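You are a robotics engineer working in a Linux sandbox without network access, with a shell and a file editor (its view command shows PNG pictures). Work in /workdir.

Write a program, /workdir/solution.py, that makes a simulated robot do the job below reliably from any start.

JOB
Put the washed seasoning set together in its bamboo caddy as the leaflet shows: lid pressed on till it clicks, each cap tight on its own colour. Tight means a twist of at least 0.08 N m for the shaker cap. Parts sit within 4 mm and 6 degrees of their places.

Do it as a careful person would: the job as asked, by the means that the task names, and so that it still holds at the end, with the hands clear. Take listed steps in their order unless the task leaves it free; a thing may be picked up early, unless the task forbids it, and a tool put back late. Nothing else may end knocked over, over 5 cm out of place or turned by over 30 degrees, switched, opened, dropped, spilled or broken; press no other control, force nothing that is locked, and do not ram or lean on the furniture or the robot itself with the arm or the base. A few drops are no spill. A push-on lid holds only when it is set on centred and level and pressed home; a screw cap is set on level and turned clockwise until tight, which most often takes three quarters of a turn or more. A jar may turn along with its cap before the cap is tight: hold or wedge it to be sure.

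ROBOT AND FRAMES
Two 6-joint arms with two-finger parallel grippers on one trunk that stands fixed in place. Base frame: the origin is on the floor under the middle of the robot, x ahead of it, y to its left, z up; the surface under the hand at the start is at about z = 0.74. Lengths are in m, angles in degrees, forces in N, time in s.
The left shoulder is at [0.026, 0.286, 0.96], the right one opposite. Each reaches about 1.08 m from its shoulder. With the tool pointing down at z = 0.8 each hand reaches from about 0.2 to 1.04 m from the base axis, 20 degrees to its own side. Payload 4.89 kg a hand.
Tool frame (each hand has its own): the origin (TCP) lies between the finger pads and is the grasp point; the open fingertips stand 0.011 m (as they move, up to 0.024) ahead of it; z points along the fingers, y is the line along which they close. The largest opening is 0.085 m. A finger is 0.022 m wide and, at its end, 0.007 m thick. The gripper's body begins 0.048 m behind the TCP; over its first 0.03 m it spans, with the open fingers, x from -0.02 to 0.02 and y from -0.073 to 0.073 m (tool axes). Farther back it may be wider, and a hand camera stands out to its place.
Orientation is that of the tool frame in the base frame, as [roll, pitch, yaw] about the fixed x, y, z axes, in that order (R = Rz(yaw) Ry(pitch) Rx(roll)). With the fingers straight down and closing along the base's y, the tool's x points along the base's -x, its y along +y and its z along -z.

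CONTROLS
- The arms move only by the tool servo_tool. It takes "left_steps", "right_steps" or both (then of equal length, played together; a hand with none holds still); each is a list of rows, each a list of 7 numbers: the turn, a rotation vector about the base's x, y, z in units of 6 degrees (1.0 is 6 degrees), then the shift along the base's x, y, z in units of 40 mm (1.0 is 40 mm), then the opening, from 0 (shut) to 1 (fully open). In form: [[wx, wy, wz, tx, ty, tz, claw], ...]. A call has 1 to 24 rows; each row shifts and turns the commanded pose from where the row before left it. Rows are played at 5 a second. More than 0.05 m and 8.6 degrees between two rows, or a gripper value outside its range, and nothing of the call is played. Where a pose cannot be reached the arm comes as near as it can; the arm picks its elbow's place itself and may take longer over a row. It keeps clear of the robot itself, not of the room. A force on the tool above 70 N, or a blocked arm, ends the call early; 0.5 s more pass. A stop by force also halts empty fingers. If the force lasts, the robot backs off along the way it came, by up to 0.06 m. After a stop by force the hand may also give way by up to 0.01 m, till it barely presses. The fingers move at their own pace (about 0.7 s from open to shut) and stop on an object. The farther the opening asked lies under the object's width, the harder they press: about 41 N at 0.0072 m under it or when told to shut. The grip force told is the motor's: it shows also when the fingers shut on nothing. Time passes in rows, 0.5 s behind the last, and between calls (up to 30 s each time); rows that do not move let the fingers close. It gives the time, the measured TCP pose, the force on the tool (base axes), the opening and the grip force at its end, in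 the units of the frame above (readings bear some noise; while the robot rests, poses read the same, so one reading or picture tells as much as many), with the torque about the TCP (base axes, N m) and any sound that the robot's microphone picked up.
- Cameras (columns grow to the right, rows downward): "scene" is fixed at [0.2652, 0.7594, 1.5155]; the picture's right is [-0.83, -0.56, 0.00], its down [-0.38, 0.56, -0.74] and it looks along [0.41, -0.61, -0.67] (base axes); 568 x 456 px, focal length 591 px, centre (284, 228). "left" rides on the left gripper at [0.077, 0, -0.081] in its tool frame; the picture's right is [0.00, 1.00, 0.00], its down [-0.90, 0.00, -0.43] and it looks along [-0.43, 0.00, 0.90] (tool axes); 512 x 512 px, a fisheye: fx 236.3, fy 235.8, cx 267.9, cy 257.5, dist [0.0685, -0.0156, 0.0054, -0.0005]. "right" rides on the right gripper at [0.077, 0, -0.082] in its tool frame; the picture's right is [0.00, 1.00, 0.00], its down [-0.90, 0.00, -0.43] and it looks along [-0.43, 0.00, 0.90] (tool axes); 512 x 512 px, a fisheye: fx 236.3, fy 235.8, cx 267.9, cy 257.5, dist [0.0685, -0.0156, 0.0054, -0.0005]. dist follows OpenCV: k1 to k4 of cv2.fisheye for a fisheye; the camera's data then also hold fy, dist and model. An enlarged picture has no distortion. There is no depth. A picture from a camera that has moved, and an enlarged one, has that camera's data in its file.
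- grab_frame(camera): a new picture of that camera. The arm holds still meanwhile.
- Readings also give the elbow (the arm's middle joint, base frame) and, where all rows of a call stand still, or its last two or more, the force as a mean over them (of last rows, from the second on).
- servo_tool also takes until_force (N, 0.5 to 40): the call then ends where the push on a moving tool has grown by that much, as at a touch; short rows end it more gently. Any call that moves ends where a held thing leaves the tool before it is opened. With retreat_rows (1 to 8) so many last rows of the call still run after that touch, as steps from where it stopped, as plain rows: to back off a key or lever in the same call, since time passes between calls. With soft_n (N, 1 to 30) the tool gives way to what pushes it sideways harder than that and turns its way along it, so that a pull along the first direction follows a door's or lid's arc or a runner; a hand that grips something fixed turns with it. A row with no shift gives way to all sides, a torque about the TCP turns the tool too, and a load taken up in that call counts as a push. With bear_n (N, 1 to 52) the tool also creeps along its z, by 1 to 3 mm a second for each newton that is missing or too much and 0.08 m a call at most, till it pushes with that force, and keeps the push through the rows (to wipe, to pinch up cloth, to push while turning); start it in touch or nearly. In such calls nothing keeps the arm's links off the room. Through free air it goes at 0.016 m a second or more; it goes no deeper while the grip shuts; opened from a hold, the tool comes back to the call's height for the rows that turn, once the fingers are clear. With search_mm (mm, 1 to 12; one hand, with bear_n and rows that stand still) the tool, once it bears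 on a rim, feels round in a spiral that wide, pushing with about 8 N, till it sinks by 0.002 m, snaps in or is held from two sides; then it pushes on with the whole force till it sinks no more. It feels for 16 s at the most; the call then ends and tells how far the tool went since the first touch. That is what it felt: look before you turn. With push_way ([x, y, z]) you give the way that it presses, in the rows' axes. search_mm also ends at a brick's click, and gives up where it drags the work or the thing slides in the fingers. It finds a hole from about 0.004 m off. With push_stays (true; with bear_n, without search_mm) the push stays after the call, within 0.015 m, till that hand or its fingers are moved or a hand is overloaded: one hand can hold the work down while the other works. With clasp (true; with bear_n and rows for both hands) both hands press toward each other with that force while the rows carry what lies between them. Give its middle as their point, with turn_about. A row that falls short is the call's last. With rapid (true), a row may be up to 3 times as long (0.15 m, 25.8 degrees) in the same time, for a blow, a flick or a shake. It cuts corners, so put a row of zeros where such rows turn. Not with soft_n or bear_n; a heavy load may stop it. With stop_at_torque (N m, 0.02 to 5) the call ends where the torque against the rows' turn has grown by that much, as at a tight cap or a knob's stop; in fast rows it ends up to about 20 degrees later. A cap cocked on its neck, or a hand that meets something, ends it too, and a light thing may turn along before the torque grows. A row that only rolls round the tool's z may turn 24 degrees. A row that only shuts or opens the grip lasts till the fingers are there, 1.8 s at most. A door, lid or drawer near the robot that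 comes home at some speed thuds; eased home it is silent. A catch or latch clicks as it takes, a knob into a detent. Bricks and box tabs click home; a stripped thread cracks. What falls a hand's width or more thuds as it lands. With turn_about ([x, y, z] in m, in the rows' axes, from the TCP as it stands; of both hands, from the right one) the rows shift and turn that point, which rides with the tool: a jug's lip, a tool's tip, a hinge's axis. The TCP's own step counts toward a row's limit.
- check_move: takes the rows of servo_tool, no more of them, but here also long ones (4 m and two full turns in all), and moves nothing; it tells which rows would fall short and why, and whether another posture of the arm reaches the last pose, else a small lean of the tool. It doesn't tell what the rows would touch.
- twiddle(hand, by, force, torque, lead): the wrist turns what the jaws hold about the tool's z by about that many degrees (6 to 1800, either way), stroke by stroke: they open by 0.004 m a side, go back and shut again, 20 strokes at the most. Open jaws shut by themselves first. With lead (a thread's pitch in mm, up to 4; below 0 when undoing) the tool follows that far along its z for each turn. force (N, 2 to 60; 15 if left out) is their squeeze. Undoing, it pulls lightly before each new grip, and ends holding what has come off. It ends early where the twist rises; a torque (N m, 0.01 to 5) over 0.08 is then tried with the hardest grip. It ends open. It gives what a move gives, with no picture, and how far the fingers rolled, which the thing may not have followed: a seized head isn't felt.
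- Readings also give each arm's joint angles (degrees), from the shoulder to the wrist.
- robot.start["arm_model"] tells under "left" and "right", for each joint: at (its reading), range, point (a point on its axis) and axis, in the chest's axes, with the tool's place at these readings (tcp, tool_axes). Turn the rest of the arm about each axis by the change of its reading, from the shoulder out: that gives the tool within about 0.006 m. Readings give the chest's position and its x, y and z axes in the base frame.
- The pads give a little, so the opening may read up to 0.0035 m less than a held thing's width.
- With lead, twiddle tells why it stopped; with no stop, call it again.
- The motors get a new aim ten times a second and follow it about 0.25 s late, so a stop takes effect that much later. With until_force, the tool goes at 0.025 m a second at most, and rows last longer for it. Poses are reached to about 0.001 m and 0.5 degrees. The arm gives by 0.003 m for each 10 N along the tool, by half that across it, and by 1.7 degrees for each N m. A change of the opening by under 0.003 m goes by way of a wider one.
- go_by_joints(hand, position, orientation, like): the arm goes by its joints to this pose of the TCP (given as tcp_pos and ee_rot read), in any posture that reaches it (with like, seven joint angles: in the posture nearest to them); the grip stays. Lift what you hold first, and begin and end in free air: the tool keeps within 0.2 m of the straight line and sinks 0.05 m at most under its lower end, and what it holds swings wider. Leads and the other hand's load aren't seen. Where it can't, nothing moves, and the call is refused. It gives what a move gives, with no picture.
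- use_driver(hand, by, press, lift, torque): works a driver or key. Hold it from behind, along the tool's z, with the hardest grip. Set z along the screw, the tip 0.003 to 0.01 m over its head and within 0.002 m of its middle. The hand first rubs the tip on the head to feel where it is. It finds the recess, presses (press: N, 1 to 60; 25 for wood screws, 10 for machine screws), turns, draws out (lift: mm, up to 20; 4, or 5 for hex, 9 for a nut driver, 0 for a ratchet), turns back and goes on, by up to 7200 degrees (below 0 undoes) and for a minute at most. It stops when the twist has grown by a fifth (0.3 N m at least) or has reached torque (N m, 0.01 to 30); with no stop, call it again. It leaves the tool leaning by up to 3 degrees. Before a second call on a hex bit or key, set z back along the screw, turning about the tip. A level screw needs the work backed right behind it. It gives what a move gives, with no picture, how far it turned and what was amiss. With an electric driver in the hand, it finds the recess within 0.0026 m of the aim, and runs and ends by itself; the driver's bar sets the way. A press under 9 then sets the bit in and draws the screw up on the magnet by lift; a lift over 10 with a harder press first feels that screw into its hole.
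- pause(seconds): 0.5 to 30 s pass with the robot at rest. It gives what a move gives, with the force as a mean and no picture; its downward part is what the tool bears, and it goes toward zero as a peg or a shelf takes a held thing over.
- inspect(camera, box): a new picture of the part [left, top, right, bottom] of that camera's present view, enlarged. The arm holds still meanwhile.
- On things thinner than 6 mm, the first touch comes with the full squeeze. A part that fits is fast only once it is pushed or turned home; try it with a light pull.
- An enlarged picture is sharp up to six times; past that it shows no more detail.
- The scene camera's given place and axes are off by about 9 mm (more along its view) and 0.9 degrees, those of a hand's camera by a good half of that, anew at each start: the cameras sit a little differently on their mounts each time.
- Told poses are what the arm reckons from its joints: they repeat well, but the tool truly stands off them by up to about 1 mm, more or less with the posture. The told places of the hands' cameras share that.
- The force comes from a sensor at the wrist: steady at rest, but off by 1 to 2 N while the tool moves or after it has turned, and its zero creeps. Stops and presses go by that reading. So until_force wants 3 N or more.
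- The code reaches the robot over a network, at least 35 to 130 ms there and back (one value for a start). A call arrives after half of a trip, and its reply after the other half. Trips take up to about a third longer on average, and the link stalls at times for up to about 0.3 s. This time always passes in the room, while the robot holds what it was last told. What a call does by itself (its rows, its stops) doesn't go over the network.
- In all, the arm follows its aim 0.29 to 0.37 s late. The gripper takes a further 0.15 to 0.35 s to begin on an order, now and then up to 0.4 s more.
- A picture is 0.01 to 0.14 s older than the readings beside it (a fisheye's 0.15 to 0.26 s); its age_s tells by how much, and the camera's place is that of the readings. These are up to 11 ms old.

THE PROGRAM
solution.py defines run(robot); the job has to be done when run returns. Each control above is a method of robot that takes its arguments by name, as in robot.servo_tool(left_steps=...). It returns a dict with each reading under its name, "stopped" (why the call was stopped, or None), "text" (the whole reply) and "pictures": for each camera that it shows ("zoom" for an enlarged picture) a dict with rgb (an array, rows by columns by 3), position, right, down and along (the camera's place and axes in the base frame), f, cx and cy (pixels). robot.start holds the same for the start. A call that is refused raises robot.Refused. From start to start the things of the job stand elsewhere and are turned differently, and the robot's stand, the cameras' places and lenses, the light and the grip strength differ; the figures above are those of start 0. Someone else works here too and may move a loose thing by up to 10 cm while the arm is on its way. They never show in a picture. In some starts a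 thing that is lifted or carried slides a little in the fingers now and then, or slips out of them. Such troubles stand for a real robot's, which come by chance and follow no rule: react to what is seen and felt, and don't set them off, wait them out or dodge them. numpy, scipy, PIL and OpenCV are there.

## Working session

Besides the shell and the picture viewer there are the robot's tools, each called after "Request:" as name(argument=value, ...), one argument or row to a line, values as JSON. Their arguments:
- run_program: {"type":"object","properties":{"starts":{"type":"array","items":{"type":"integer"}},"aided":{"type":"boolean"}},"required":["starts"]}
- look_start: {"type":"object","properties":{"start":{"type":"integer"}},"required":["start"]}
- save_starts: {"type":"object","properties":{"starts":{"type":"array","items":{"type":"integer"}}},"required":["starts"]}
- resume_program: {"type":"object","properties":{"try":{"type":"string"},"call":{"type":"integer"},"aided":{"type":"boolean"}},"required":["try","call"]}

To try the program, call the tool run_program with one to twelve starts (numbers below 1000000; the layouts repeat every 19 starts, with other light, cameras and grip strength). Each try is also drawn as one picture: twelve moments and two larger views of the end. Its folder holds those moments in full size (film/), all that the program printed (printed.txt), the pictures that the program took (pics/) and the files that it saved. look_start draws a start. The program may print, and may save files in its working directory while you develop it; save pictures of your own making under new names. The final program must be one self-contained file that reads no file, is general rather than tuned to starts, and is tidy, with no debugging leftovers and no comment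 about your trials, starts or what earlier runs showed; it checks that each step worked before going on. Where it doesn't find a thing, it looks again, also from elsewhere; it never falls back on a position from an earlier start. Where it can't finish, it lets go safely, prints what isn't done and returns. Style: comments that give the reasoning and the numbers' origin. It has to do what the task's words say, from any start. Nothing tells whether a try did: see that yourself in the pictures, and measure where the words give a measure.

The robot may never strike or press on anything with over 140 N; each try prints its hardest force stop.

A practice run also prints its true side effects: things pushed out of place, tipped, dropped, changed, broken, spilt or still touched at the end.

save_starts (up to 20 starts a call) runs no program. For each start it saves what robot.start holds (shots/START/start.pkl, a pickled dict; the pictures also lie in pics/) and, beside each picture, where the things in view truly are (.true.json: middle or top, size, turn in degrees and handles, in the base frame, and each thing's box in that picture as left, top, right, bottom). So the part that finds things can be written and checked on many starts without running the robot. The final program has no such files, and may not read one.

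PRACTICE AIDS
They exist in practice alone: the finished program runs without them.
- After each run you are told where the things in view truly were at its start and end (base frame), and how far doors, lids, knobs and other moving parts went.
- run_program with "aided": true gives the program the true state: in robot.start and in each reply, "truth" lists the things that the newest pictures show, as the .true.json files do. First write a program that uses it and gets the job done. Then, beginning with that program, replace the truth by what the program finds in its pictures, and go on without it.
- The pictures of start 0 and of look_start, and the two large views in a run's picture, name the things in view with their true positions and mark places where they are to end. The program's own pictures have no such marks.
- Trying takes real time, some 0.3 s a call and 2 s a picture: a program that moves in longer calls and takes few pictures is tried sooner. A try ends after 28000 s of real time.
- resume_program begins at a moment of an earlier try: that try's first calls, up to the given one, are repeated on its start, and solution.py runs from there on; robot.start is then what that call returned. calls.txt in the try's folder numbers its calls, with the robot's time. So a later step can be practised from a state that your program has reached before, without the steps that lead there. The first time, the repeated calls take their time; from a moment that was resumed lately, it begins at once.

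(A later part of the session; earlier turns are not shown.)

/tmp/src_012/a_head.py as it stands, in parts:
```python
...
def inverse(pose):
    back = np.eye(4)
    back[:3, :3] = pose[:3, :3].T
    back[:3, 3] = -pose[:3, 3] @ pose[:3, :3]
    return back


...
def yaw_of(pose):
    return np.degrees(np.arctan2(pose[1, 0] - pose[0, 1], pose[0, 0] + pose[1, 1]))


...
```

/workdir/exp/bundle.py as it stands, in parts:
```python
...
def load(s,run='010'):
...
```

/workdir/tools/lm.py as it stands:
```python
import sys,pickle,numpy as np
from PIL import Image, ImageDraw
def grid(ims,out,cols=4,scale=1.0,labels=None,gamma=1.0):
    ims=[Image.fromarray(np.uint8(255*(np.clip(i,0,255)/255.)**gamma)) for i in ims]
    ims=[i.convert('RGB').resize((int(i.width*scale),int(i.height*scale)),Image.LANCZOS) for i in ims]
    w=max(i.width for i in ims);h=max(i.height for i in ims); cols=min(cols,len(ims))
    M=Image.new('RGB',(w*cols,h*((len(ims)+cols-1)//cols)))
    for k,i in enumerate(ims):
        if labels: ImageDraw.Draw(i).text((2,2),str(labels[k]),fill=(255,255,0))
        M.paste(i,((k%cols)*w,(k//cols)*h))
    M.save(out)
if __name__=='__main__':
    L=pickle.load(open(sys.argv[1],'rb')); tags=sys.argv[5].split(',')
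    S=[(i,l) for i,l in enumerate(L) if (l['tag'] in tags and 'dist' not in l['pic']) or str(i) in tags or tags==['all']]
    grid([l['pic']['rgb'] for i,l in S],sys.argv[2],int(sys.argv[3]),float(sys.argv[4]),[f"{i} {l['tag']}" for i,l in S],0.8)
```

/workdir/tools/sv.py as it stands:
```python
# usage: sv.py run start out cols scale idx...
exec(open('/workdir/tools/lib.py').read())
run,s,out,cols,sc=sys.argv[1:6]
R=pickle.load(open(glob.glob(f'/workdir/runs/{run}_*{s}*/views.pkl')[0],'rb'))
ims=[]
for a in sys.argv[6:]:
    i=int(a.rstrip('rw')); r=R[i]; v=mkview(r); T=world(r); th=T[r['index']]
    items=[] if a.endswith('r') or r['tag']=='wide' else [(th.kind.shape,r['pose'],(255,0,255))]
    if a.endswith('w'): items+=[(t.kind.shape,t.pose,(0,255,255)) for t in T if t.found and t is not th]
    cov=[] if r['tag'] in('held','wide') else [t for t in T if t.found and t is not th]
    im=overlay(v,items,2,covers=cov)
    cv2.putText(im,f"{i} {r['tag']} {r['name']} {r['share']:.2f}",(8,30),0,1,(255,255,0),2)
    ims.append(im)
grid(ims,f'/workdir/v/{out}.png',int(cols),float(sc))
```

```bash
cd /workdir; python3 tools/sum.py 014; grep -v "seek\|hues\|cal caddy\|misses\|wide" runs/014_start57/log.txt | cut -c1-130 | sed -n '/PLAN yellow sh/,$p' | head -30;  grep -v "hues\|cal caddy\|misses\|wide" runs/014_start55/log.txt | cut -c1-130 | sed -n '/PLAN dipper [lr]/,/PLAN seal/p'; grep -v "seek\|hues\|cal caddy\|misses\|wide" runs/013_start41/log.txt | cut -c1-130 | sed -n '/PLAN red cap/,/meas caddy/p' | tail -12 | sed 's/servo_tool ..stopped in//; s/: the torque grew.*//'
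```

```text
014_start42 turns 549 548 548 | 
014_start44 turns 539 542 543 | 124:down 1 True | v48 meas corner cup 0.13 [ 6.2 14.4 0. -0. 0. -3.6] | 134:T(the corner cup is not where it was) | v107 meas red shaker 0.58 [-0.2 -1. -0.2 0.1 0.1 1.5]
014_start45 turns 545 504 544 | 144:down 1 True
014_start47 turns | v50 held corner cup 0.93 [ 0. 0.4 2.9 -0. -0.1 -0. ] | 168:down 1 True | 171:down 2 True | 212:down 1 True | 287:T(row 8 (right hand): the held thing left the tool)
014_start48 turns 541 543 543 | 128:down 1 True | 151:down 1 True | 230:down 1 True | 233:down 2 True
014_start49 turns 544 543 545 | v54 held corner cup 0.93 [ 0.1 0.3 5.9 0.2 -0.2 -0.1] | 166:down 1 True | v62 meas corner cup 0.25 [-12.9 5.1 -0.1 0. -0. 3.4] | 195:T(the corner cup is not where it was) | v82 held green shaker 0.82 [ 0.1 1. 3.2 0.1 0. -0.1]
014_start50 turns 544 545 529 | 129:down 1 True | 400:down 1 True
014_start51 turns 547 548 549 | v54 near yellow shaker 0.07 F [-0.4 0.1 0. 0. -0. -1.4] | 137:T(the yellow shaker is not where it was) | 162:down 1 True | 221:down 1 True | 443:down 1 True
014_start52 turns 544 535 536 | v53 held corner cup 0.92 [ 0. 0.7 3.2 0.1 -0.2 -0.2] | 268:thud | 268:T(row 11 (left hand): the held thing left the tool)
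014_start54 turns 545 524 543 | v43 held tub 0.29 [ 0.9 0.3 1.4 -0.2 0.6 0.1] | v44 held tub 0.91 [ 0.2 2. 21.8 -1.4 -0.4 0. ] | 142:T(row 10 (right hand): the held thing left the tool) | 238:T(row 9 (left hand): the held thing left the tool) | v72 held corner cup 0.87 [-0.3 1. 6. -0.1 -0.4 -0.1] | 294:T(row 1 (left hand): the held thing left the tool) | v101 held yellow shaker 0.81 [-0.2 0.2 3. -0.1 0.1 0.1]
014_start55 turns 544 543 549 | 212:down 1 True | 248:T(the dipper has to be lined up anew) | v76 meas dipper well 0.59 [-1.3 0.3 0.1 0. 0. 6.5] | 255:T(the dipper has to be lined up anew) | v78 meas dipper well 0.66 [ 3.4 0.4 -0. 0. 0. -8.5] | 262:T(the dipper has to be lined up anew) | v80 meas dipper well 0.59 [-1.1 0.7 -0. -0. -0. -5.2] | v99 meas red shaker 0.31 [ -6.7 -15.1 0.1 0. 0. 2.8] | 355:T(the red shaker is not where it was)
014_start57 turns | 168:down 1 True | 301:T(the yellow shaker has slipped out) | v105 meas yellow shaker 0.59 [15.3 -3.2 -0. -0. -0. 8.9] | 370:T(the fingers missed the yellow shaker) | v106 meas yellow shaker 0.50 [ 2.8 -12.9 0. 0. -0. -10. ] | 376:T(the yellow shaker is not where it was) | v114 meas yellow shaker 0.61 [ -4.3 -3.2 0. 0. -0. -10.8] | 399:T(the fingers missed the yellow shaker) | v115 meas yellow shaker 0.60 [-15.7 -0.1 0. -0. -0. 4.7] | 409:T(the fingers missed the yellow shaker) | v116 meas yellow shaker 0.58 [ -3.4 -2.1 -0. -0. -0. -12.8] | 419:T(the fingers missed the yellow shaker) | v117 meas yellow shaker 0.43 [ -6.9 12.9 0. -0. 0. -10. ] | 425:T(the yellow shaker is not where it was) | v121 meas yellow shaker 0.48 [ 8.2 12.7 -0.1 0. -0. -1.7] | 436:T(the yellow shaker is not where it was) | v125 meas yellow shaker 0.45 [ 9. 13.6 0. -0. 0. -1.7] | 447:T(the yellow shaker is not where it was) | v128 meas yellow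 shaker 0.42 [ -2.9 12.7 -0. 0. 0. -12.2] | 457:T(the yellow shaker is not where it was) | v136 meas yellow shaker 0.36 [-5.2 16.3 0. -0. -0. 5.5] | 474:T(the yellow shaker is not where it was)
[291 484s] PLAN yellow shaker right 0 42 True 0
[295 488s]   v84 meas yellow shaker 0.88  [1.2 0.4 0.1 0.  0.1 0.4]
[298 494s] grip 42.1 29.8 [ 0.  -0.4 -0.3]
[301 503s] TROUBLE the yellow shaker has slipped out
[362 619s] PLAN yellow shaker left 0 42 True 1
[366 627s]   v105 meas yellow shaker 0.59  [15.3 -3.2 -0.  -0.  -0.   8.9]
[369 634s] grip 0.0 23.5 [ 0.5 -0.1  0.6]
[370 636s] TROUBLE the fingers missed the yellow shaker
[372 639s] PLAN yellow shaker left 0 42 True 2
[376 644s]   v106 meas yellow shaker 0.50  [  2.8 -12.9   0.    0.   -0.  -10. ]
[376 644s] TROUBLE the yellow shaker is not where it was
[390 664s] PLAN yellow shaker left 0 42 True 1
[395 675s]   v114 meas yellow shaker 0.61  [ -4.3  -3.2   0.    0.   -0.  -10.8]
[398 681s] grip 0.0 24.2 [ 0.  -0.1  0.1]
[399 683s] TROUBLE the fingers missed the yellow shaker
[401 687s] PLAN yellow shaker left 0 30 True 12
[405 691s]   v115 meas yellow shaker 0.60  [-15.7  -0.1   0.   -0.   -0.    4.7]
[408 696s] grip 0.0 21.8 [-0.4  0.1  0.1]
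[409 698s] TROUBLE the fingers missed the yellow shaker
[411 701s] PLAN yellow shaker left 0 30 True 13
[415 704s]   v116 meas yellow shaker 0.58  [ -3.4  -2.1  -0.   -0.   -0.  -12.8]
[418 710s] grip 0.0 24.1 [-0.2  0.1 -0.2]
[419 712s] TROUBLE the fingers missed the yellow shaker
[421 715s] PLAN yellow shaker left 0 30 True 13
[425 720s]   v117 meas yellow shaker 0.43  [ -6.9  12.9   0.   -0.    0.  -10. ]
[425 720s] TROUBLE the yellow shaker is not where it was
[432 729s] PLAN yellow shaker left 0 30 True 13
[436 737s]   v121 meas yellow shaker 0.48  [ 8.2 12.7 -0.1  0.  -0.  -1.7]
[436 737s] TROUBLE the yellow shaker is not where it was
[443 747s] PLAN yellow shaker left 0 30 True 13
[216 370s] PLAN dipper left -5 9.7 False 15
[222 384s]   v69 meas dipper 0.98  [ 0.2  0.4  0.  -0.  -0.   2.1]
[225 390s] grip 9.9 36.8 [ 0.  -0.1  0.5]
[229 397s]   v70 held dipper 0.94  [-0.4  1.1 -0.4  0.5 -0.3  0. ]
[232 400s] down 0 True [ 0.3 -0.1 -0.1 -0.2 -0.1 -0.1] [ 0.  -0.5  1.1]
[236 405s]   v71 meas dipper 0.95  [ 0.1  0.3  0.5 -0.1 -0.3  0.8]
[236 405s] PLAN dipper left 0 3.2 True 13
[240 410s]   v72 meas dipper 0.94  [-0.1 -1.1  0.1  0.  -0.  -1.2]
[243 415s] grip 3.2 32.1 [ 0.2 -0.1  0. ]
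[247 423s]   v73 held dipper 0.80  [-0.2  0.7 -0.8 -0.3 -0.1 -0. ]
[248 423s]   v74 meas dipper well 0.68  [ 1.6  1.   0.   0.   0.  -6.6]
[248 423s] TROUBLE the dipper has to be lined up anew
[250 426s] PLAN dipper left 0 3.2 True 14
[254 430s]   v75 held dipper 0.80  [-0.1  0.   0.1 -0.1 -0.1 -0. ]
[255 430s]   v76 meas dipper well 0.59  [-1.3  0.3  0.1  0.   0.   6.5]
[255 430s] TROUBLE the dipper has to be lined up anew
[257 433s] PLAN dipper left 0 3.2 True 13
[261 437s]   v77 held dipper 0.82  [-0.  0.  0. -0. -0. -0.]
[262 437s]   v78 meas dipper well 0.66  [ 3.4  0.4 -0.   0.   0.  -8.5]
[262 437s] TROUBLE the dipper has to be lined up anew
[264 440s] PLAN dipper left 0 3.2 True 13
[268 445s]   v79 held dipper 0.81  [-0.  -0.   0.1 -0.  -0.  -0. ]
[269 445s]   v80 meas dipper well 0.59  [-1.1  0.7 -0.  -0.  -0.  -5.2]
[271 450s] down 0 True [-0.   0.   0.5  0.3  0.   0. ] [0.2 0.3 0.4]
[275 454s]   v81 meas dipper 0.93  [-0.5  0.5  0.6  0.2 -0.1 -0.3]
[275 454s] PLAN seal frame left 0 10 True 3
[484 858s] screw 435 [-2.4  1.  -5.6] [ 7.5 -1.1 -2. ] -0.01 36.8
[485 859s] screw 443 [-2.2  1.3 -5.7] [0.5 0.9 0.4] 0.0 36.8
[488 867s] regrip [-8.3  0.8  2.2] -0.23 -0.22
[489 868s]    !  row 5 (right hand)
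[489 868s] screw 462 [ 0.3 -3.4 -6.3] [ 1.5  0.5 -0.6] 0.04 36.8
[490 871s] screw 477 [-0.3 -3.1 -4. ] [ 1.  -0.3 -1.3] 0.03 36.8
[491 872s]    !  row 5 (right hand)
[491 872s] screw 499 [-2.3 -3.1 -4.6] [ 0.6 -0.5 -1.1] 0.03 36.8
[492 874s]    !  row 7 (right hand)
[492 874s] screw 508 [-2.6 -2.6 -4.3] [ 1.1  0.1 -1.8] 0.02 36.8
[497 880s]   v111 meas red cap 1.00  [ 1.   0.2  0.5 -0.   0.2  0.3]
[502 891s]   v112 meas caddy 0.90  [-1.4  1.6  0.2 -0.  -0.  -0.9]
```

```bash
cd /workdir && export OMP_NUM_THREADS=1 OPENBLAS_NUM_THREADS=1; cat > tools/capturn.py <<'E'
exec(open('/workdir/tools/lib.py').read())
def capturn(run,s,start,end):
    R=pickle.load(open(f'/workdir/runs/{run}_start{s}/views.pkl','rb')); out=[]
    for c,a,b in zip(('red','yellow','green'),start,end):
        h=[i for i,r in enumerate(R) if r['tag']=='held' and r['name']==c+' cap'][-1]
        m=[i for i,r in enumerate(R[:h]) if r['tag']=='meas' and r['name']==c+' cap'][-1]
        d=yaw_of(R[h]['tool']@inverse(R[m]['tool']))
        out.append((c,round(360+(a+d-b)%360)))
    print(run,s,out[::-1])
E
cat > /tmp/t.py <<'E'
exec(open('/workdir/tools/capturn.py').read())
capturn('013',41,(-7,166,103),(-150,-14,-73))
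capturn('013',40,(4,-124,-111),(-176,38,82))
capturn('013',46,(-22,-2,-156),(159,180,40))
capturn('014',45,(-33,-32,136),(163,173,-44))
capturn('014',54,(-34,116,-35),(162,-28,131))
capturn('014',50,(-91,-46,53),(104,149,-111))
capturn('014',42,(-8,-136,-21),(-172,76,174))
capturn('014',52,(-16,-106,175),(-173,85,-3))
E
python3 /tmp/t.py; for x in "013_start41 red" "014_start45 yellow" "014_start54 yellow"; do set -- $x; grep -v "seek\|hues\|cal caddy\|misses\|wide" runs/$1/log.txt | cut -c1-130 | sed -n "/PLAN $2 cap/,\$p" | awk '/PLAN|meas caddy/{n++} n<2' | sed 's/servo_tool ..stopped in//; s/: the torque grew.*//' ; done
```

```text
013 41 [('green', 536), ('yellow', 540), ('red', 503)]
013 40 [('green', 542), ('yellow', 542), ('red', 540)]
013 46 [('green', 539), ('yellow', 538), ('red', 539)]
014 45 [('green', 541), ('yellow', 500), ('red', 539)]
014 54 [('green', 539), ('yellow', 519), ('red', 539)]
014 50 [('green', 540), ('yellow', 539), ('red', 526)]
014 42 [('green', 540), ('yellow', 538), ('red', 538)]
014 52 [('green', 539), ('yellow', 530), ('red', 532)]
[457 793s] PLAN red cap right -10 37 True 32
[461 802s]   v108 meas red cap 1.00  [ 0.2  1.3  0.2  0.  -0.   0.1]
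[464 807s] grip 36.4 23.0 [-0.6  0.2  0.2]
[468 813s]   v109 held red cap 1.00  [-0.3  0.7  0.   0.1 -0.1 -0. ]
[469 813s]   v110 meas red shaker 0.91  [-2.2  0.3  0.  -0.  -0.  -0.8]
[471 816s] down 0 True [-0.7 -0.4  4.6  0.1 -0.   0. ] [0.  0.2 0.1]
[471 816s] slid -0.6
[472 821s] screw 98 [-2.5  1.  -0.4] [ 8.4 -2.4  1.8] -0.01 36.4
[475 828s] regrip [-1.  -0.4  0.7] -0.02 -0.02
[476 833s] screw 210 [-2.8  1.  -2.8] [ 8.6 -1.1 -1.9] -0.02 36.0
[479 841s] regrip [-0.9  0.1 -0.4] -0.02 -0.01
[480 846s] screw 323 [-2.5  1.2 -3.8] [ 8.6 -1.9  0.9] -0.02 36.8
[483 854s] regrip [0.4 0.1 0.5] -0.01 0.02
[484 858s] screw 435 [-2.4  1.  -5.6] [ 7.5 -1.1 -2. ] -0.01 36.8
[485 859s] screw 443 [-2.2  1.3 -5.7] [0.5 0.9 0.4] 0.0 36.8
[488 867s] regrip [-8.3  0.8  2.2] -0.23 -0.22
[489 868s]    !  row 5 (right hand)
[489 868s] screw 462 [ 0.3 -3.4 -6.3] [ 1.5  0.5 -0.6] 0.04 36.8
[490 871s] screw 477 [-0.3 -3.1 -4. ] [ 1.  -0.3 -1.3] 0.03 36.8
[491 872s]    !  row 5 (right hand)
[491 872s] screw 499 [-2.3 -3.1 -4.6] [ 0.6 -0.5 -1.1] 0.03 36.8
[492 874s]    !  row 7 (right hand)
[492 874s] screw 508 [-2.6 -2.6 -4.3] [ 1.1  0.1 -1.8] 0.02 36.8
[497 880s]   v111 meas red cap 1.00  [ 1.   0.2  0.5 -0.   0.2  0.3]
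[375 648s] PLAN yellow cap right 0 37 True 7
[381 663s]   v98 meas yellow cap 0.99  [ 2.4  1.6  0.  -0.   0.   0.6]
[384 667s] grip 36.8 41.9 [-0.2  0.5  0.3]
[388 674s]   v99 held yellow cap 0.90  [-0.4 -0.2 -0.3  0.2 -0.1  0. ]
[389 674s]   v100 meas yellow shaker 0.97  [ 0.2  0.4  0.1 -0.   0.  -0. ]
[391 677s] down 0 True [-0.  -0.2  4.7 -0.2 -0.4  0.2] [0.6 0.3 0.8]
[391 677s] slid -0.8
[392 681s] screw 135 [-0.3 -0.  -0.5] [-5.6 -0.7 -0.5] -0.1 36.8
[396 694s] regrip [4.1 1.4 4.2] 0.12 0.14
[397 700s] screw 300 [-0.7 -0.2 -3.3] [-5.   1.1 -1.3] -0.11 36.8
[398 704s] screw 442 [ 0.8  0.1 -4.5] [-3.3 -0.3  0.4] -0.1 36.8
[402 718s] regrip [4.  0.4 4.1] 0.12 0.12
[403 721s]    !  row 9 (right hand)
[403 721s] screw 496 [ 0.9 -1.  -6.5] [-0.7  0.  -0.6] -0.01 36.8
[404 723s]    !  row 7 (right hand)
[404 723s] screw 504 [ 0.5 -1.1 -6.4] [-0.1 -1.   0.2] -0.02 36.8
[409 728s]   v101 meas yellow cap 1.00  [-0.7  0.2  0.6 -0.1  0.   0.5]
[454 802s] PLAN yellow cap right 0 37 True 7
[461 820s]   v112 meas yellow cap 1.00  [-0.   0.3  0.1  0.  -0.  -0.2]
[464 826s] grip 36.4 34.4 [-0.6  0.   0.2]
[468 832s]   v113 held yellow cap 0.93  [-0.1  0.5 -2.2  0.1 -0.1 -0. ]
[469 832s]   v114 meas yellow shaker 0.98  [-1.2 -1.   0.   0.  -0.  -0.5]
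[471 836s] down 0 True [-0.3  0.1  4.7  0.3  0.1  0. ] [ 0.6 -0.6  0.9]
[471 836s] slid -2.6
[472 841s] screw 165 [ 1.2  0.5 -0.9] [-0.2  0.4 -0.8] -0.11 36.8
[473 846s] screw 308 [ 0.4  0.1 -2.2] [-1.2 -4.1  0.9] -0.07 36.8
[477 860s] regrip [0.6 3.2 2.9] 0.12 0.1
[478 864s]    !  row 20 (right hand)
[478 864s] screw 441 [ 0.6  0.4 -5.2] [ 0.3 -1.1 -1.3] -0.22 36.8
[479 866s]    !  row 7 (right hand)
[479 866s] screw 448 [ 0.3  0.7 -5.3] [-0.4  0.  -1. ] -0.01 36.8
[482 874s] regrip [0.7 2.1 1.4] 0.07 0.07
[483 876s]    !  row 5 (right hand)
[483 876s] screw 468 [-0.5  0.4 -4.9] [ 0.  -0.1  0.2] -0.02 36.4
[484 878s]    !  row 6 (right hand)
[484 878s] screw 474 [-0.5  0.8 -5.1] [-1.3  0.   0.1] 0.01 36.4
[487 883s] regrip [-0.8  0.5  0.3] 0.0 0.01
[488 886s]    !  row 8 (right hand)
[488 886s] screw 520 [-0.4  1.1 -5.1] [-0.8 -0.3 -0.1] -0.01 36.4
[489 887s]    !  row 5 (right hand)
[489 887s] screw 524 [-0.2  1.  -5.1] [ 0.1  0.4 -0.6] -0.04 36.4
[494 894s]   v115 meas yellow cap 1.00  [-0.7  0.2  0.3  0.1 -0.   0.1]
```

```bash
cd /workdir && export OMP_NUM_THREADS=1 OPENBLAS_NUM_THREADS=1; for d in runs/01[34]_*; do grep -A1 "held dipper 0\|held dipper 1" $d/log.txt | grep "meas dipper well" | head -1 | cut -c1-100; done; python3 tools/sv.py 014 55 a 2 0.6 74 78 && python3 tools/sv.py 013 38 b 1 0.6 44 && python3 tools/sv.py 014 44 c 1 0.6 107 && python3 -c "
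import cv2,numpy as np
cv2.imwrite('/workdir/v/a.png',np.hstack([cv2.imread('/workdir/v/%s.png'%k) for k in 'abc']))"; python3 - <<'E'
import pickle,numpy as np
d=pickle.load(open('/workdir/shots/0/start.pkl','rb'))
m=d['arm_model']['left']
for k in m: print(k,np.round(m[k],3).tolist())
E
```

```text
[252 430s]   v73 meas dipper well 0.91  [ 0.3  0.2  0.1  0.  -0.1  0.2]
[236 408s]   v71 meas dipper well 0.68  [ 3.   1.3 -0.  -0.   0.   0.3]
[277 450s]   v78 meas dipper well 0.89  [ 1.  -2.1 -0.  -0.   0.  -0.3]
[235 405s]   v71 meas dipper well 0.75  [-0.1 -1.5  0.  -0.   0.1 -0.4]
[302 517s]   v81 meas dipper well 0.90  [ 0.2  0.2  0.1 -0.  -0.   0.1]
[313 540s]   v89 meas dipper well 0.79  [ 0.7 -1.   0.  -0.   0.  -0.3]
[218 370s]   v72 meas dipper well 0.85  [ 0.6 -0.7  0.   0.   0.   0. ]
[235 409s]   v69 meas dipper well 0.86  [ 0.9  0.1  0.  -0.  -0.1  0.2]
[236 405s]   v72 meas dipper well 0.84  [ 0.8 -0.9 -0.   0.  -0.1  0.5]
[232 374s]   v70 meas dipper well 0.83  [ 0.6 -0.2 -0.   0.  -0.  -0.2]
[249 390s]   v74 meas dipper well 0.95  [ 1.2  0.   0.  -0.  -0.   0.3]
[238 415s]   v71 meas dipper well 0.80  [ 0.3 -0.1  0.  -0.  -0.   0.3]
[245 406s]   v72 meas dipper well 0.84  [-0.6 -2.7  0.   0.   0.  -0.3]
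[258 431s]   v81 meas dipper well 0.74  [-0.3 -0.7  0.1 -0.   0.  -0.2]
[235 394s]   v66 meas dipper well 0.83  [ 1.1 -0.2  0.1 -0.  -0.  -0.2]
[319 560s]   v86 meas dipper well 0.84  [ 0.5 -0.6  0.  -0.  -0.  -0.2]
[248 423s]   v74 meas dipper well 0.68  [ 1.6  1.   0.   0.   0.  -6.6]
[227 387s]   v70 meas dipper well 0.76  [ 0.5  0.6  0.  -0.  -0.  -0.5]
at [14.25, 16.07, 0.0, 83.04, 99.06, 90.01, 14.2]
range [[-170.0, 170.0], [-95.0, 112.0], [0.0, 0.0], [2.0, 164.0], [-66.0, 273.0], [-170.0, 170.0], [-175.0, 175.0]]
point [[0.06, 0.42, 0.0], [0.026, 0.286, 0.0], [0.026, 0.286, 0.0], [0.172, 0.384, 0.408], [0.548, 0.289, 0.346], [0.516, 0.166, 0.346], [0.613, 0.141, 0.246]]
axis [[0.0, 0.0, -1.0], [0.246, 0.969, 0.0], [0.0, 0.0, 0.0], [0.246, 0.969, 0.0], [-0.246, -0.969, 0.0], [0.969, -0.246, -0.001], [0.001, -0.0, 1.0]]Traceback (most recent call last):
  File "<stdin>", line 4, in <module>
    return _wrapfunc(a, 'round', decimals=decimals, out=out)
    return _wrapit(obj, method, *args, **kwds)
    result = getattr(arr, method)(*args, **kwds)
numpy._core._exceptions._UFuncOutputCastingError: Cannot cast ufunc 'multiply' output from dtype('float64') to dtype('bool') with casting rule 'same_kind'
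```

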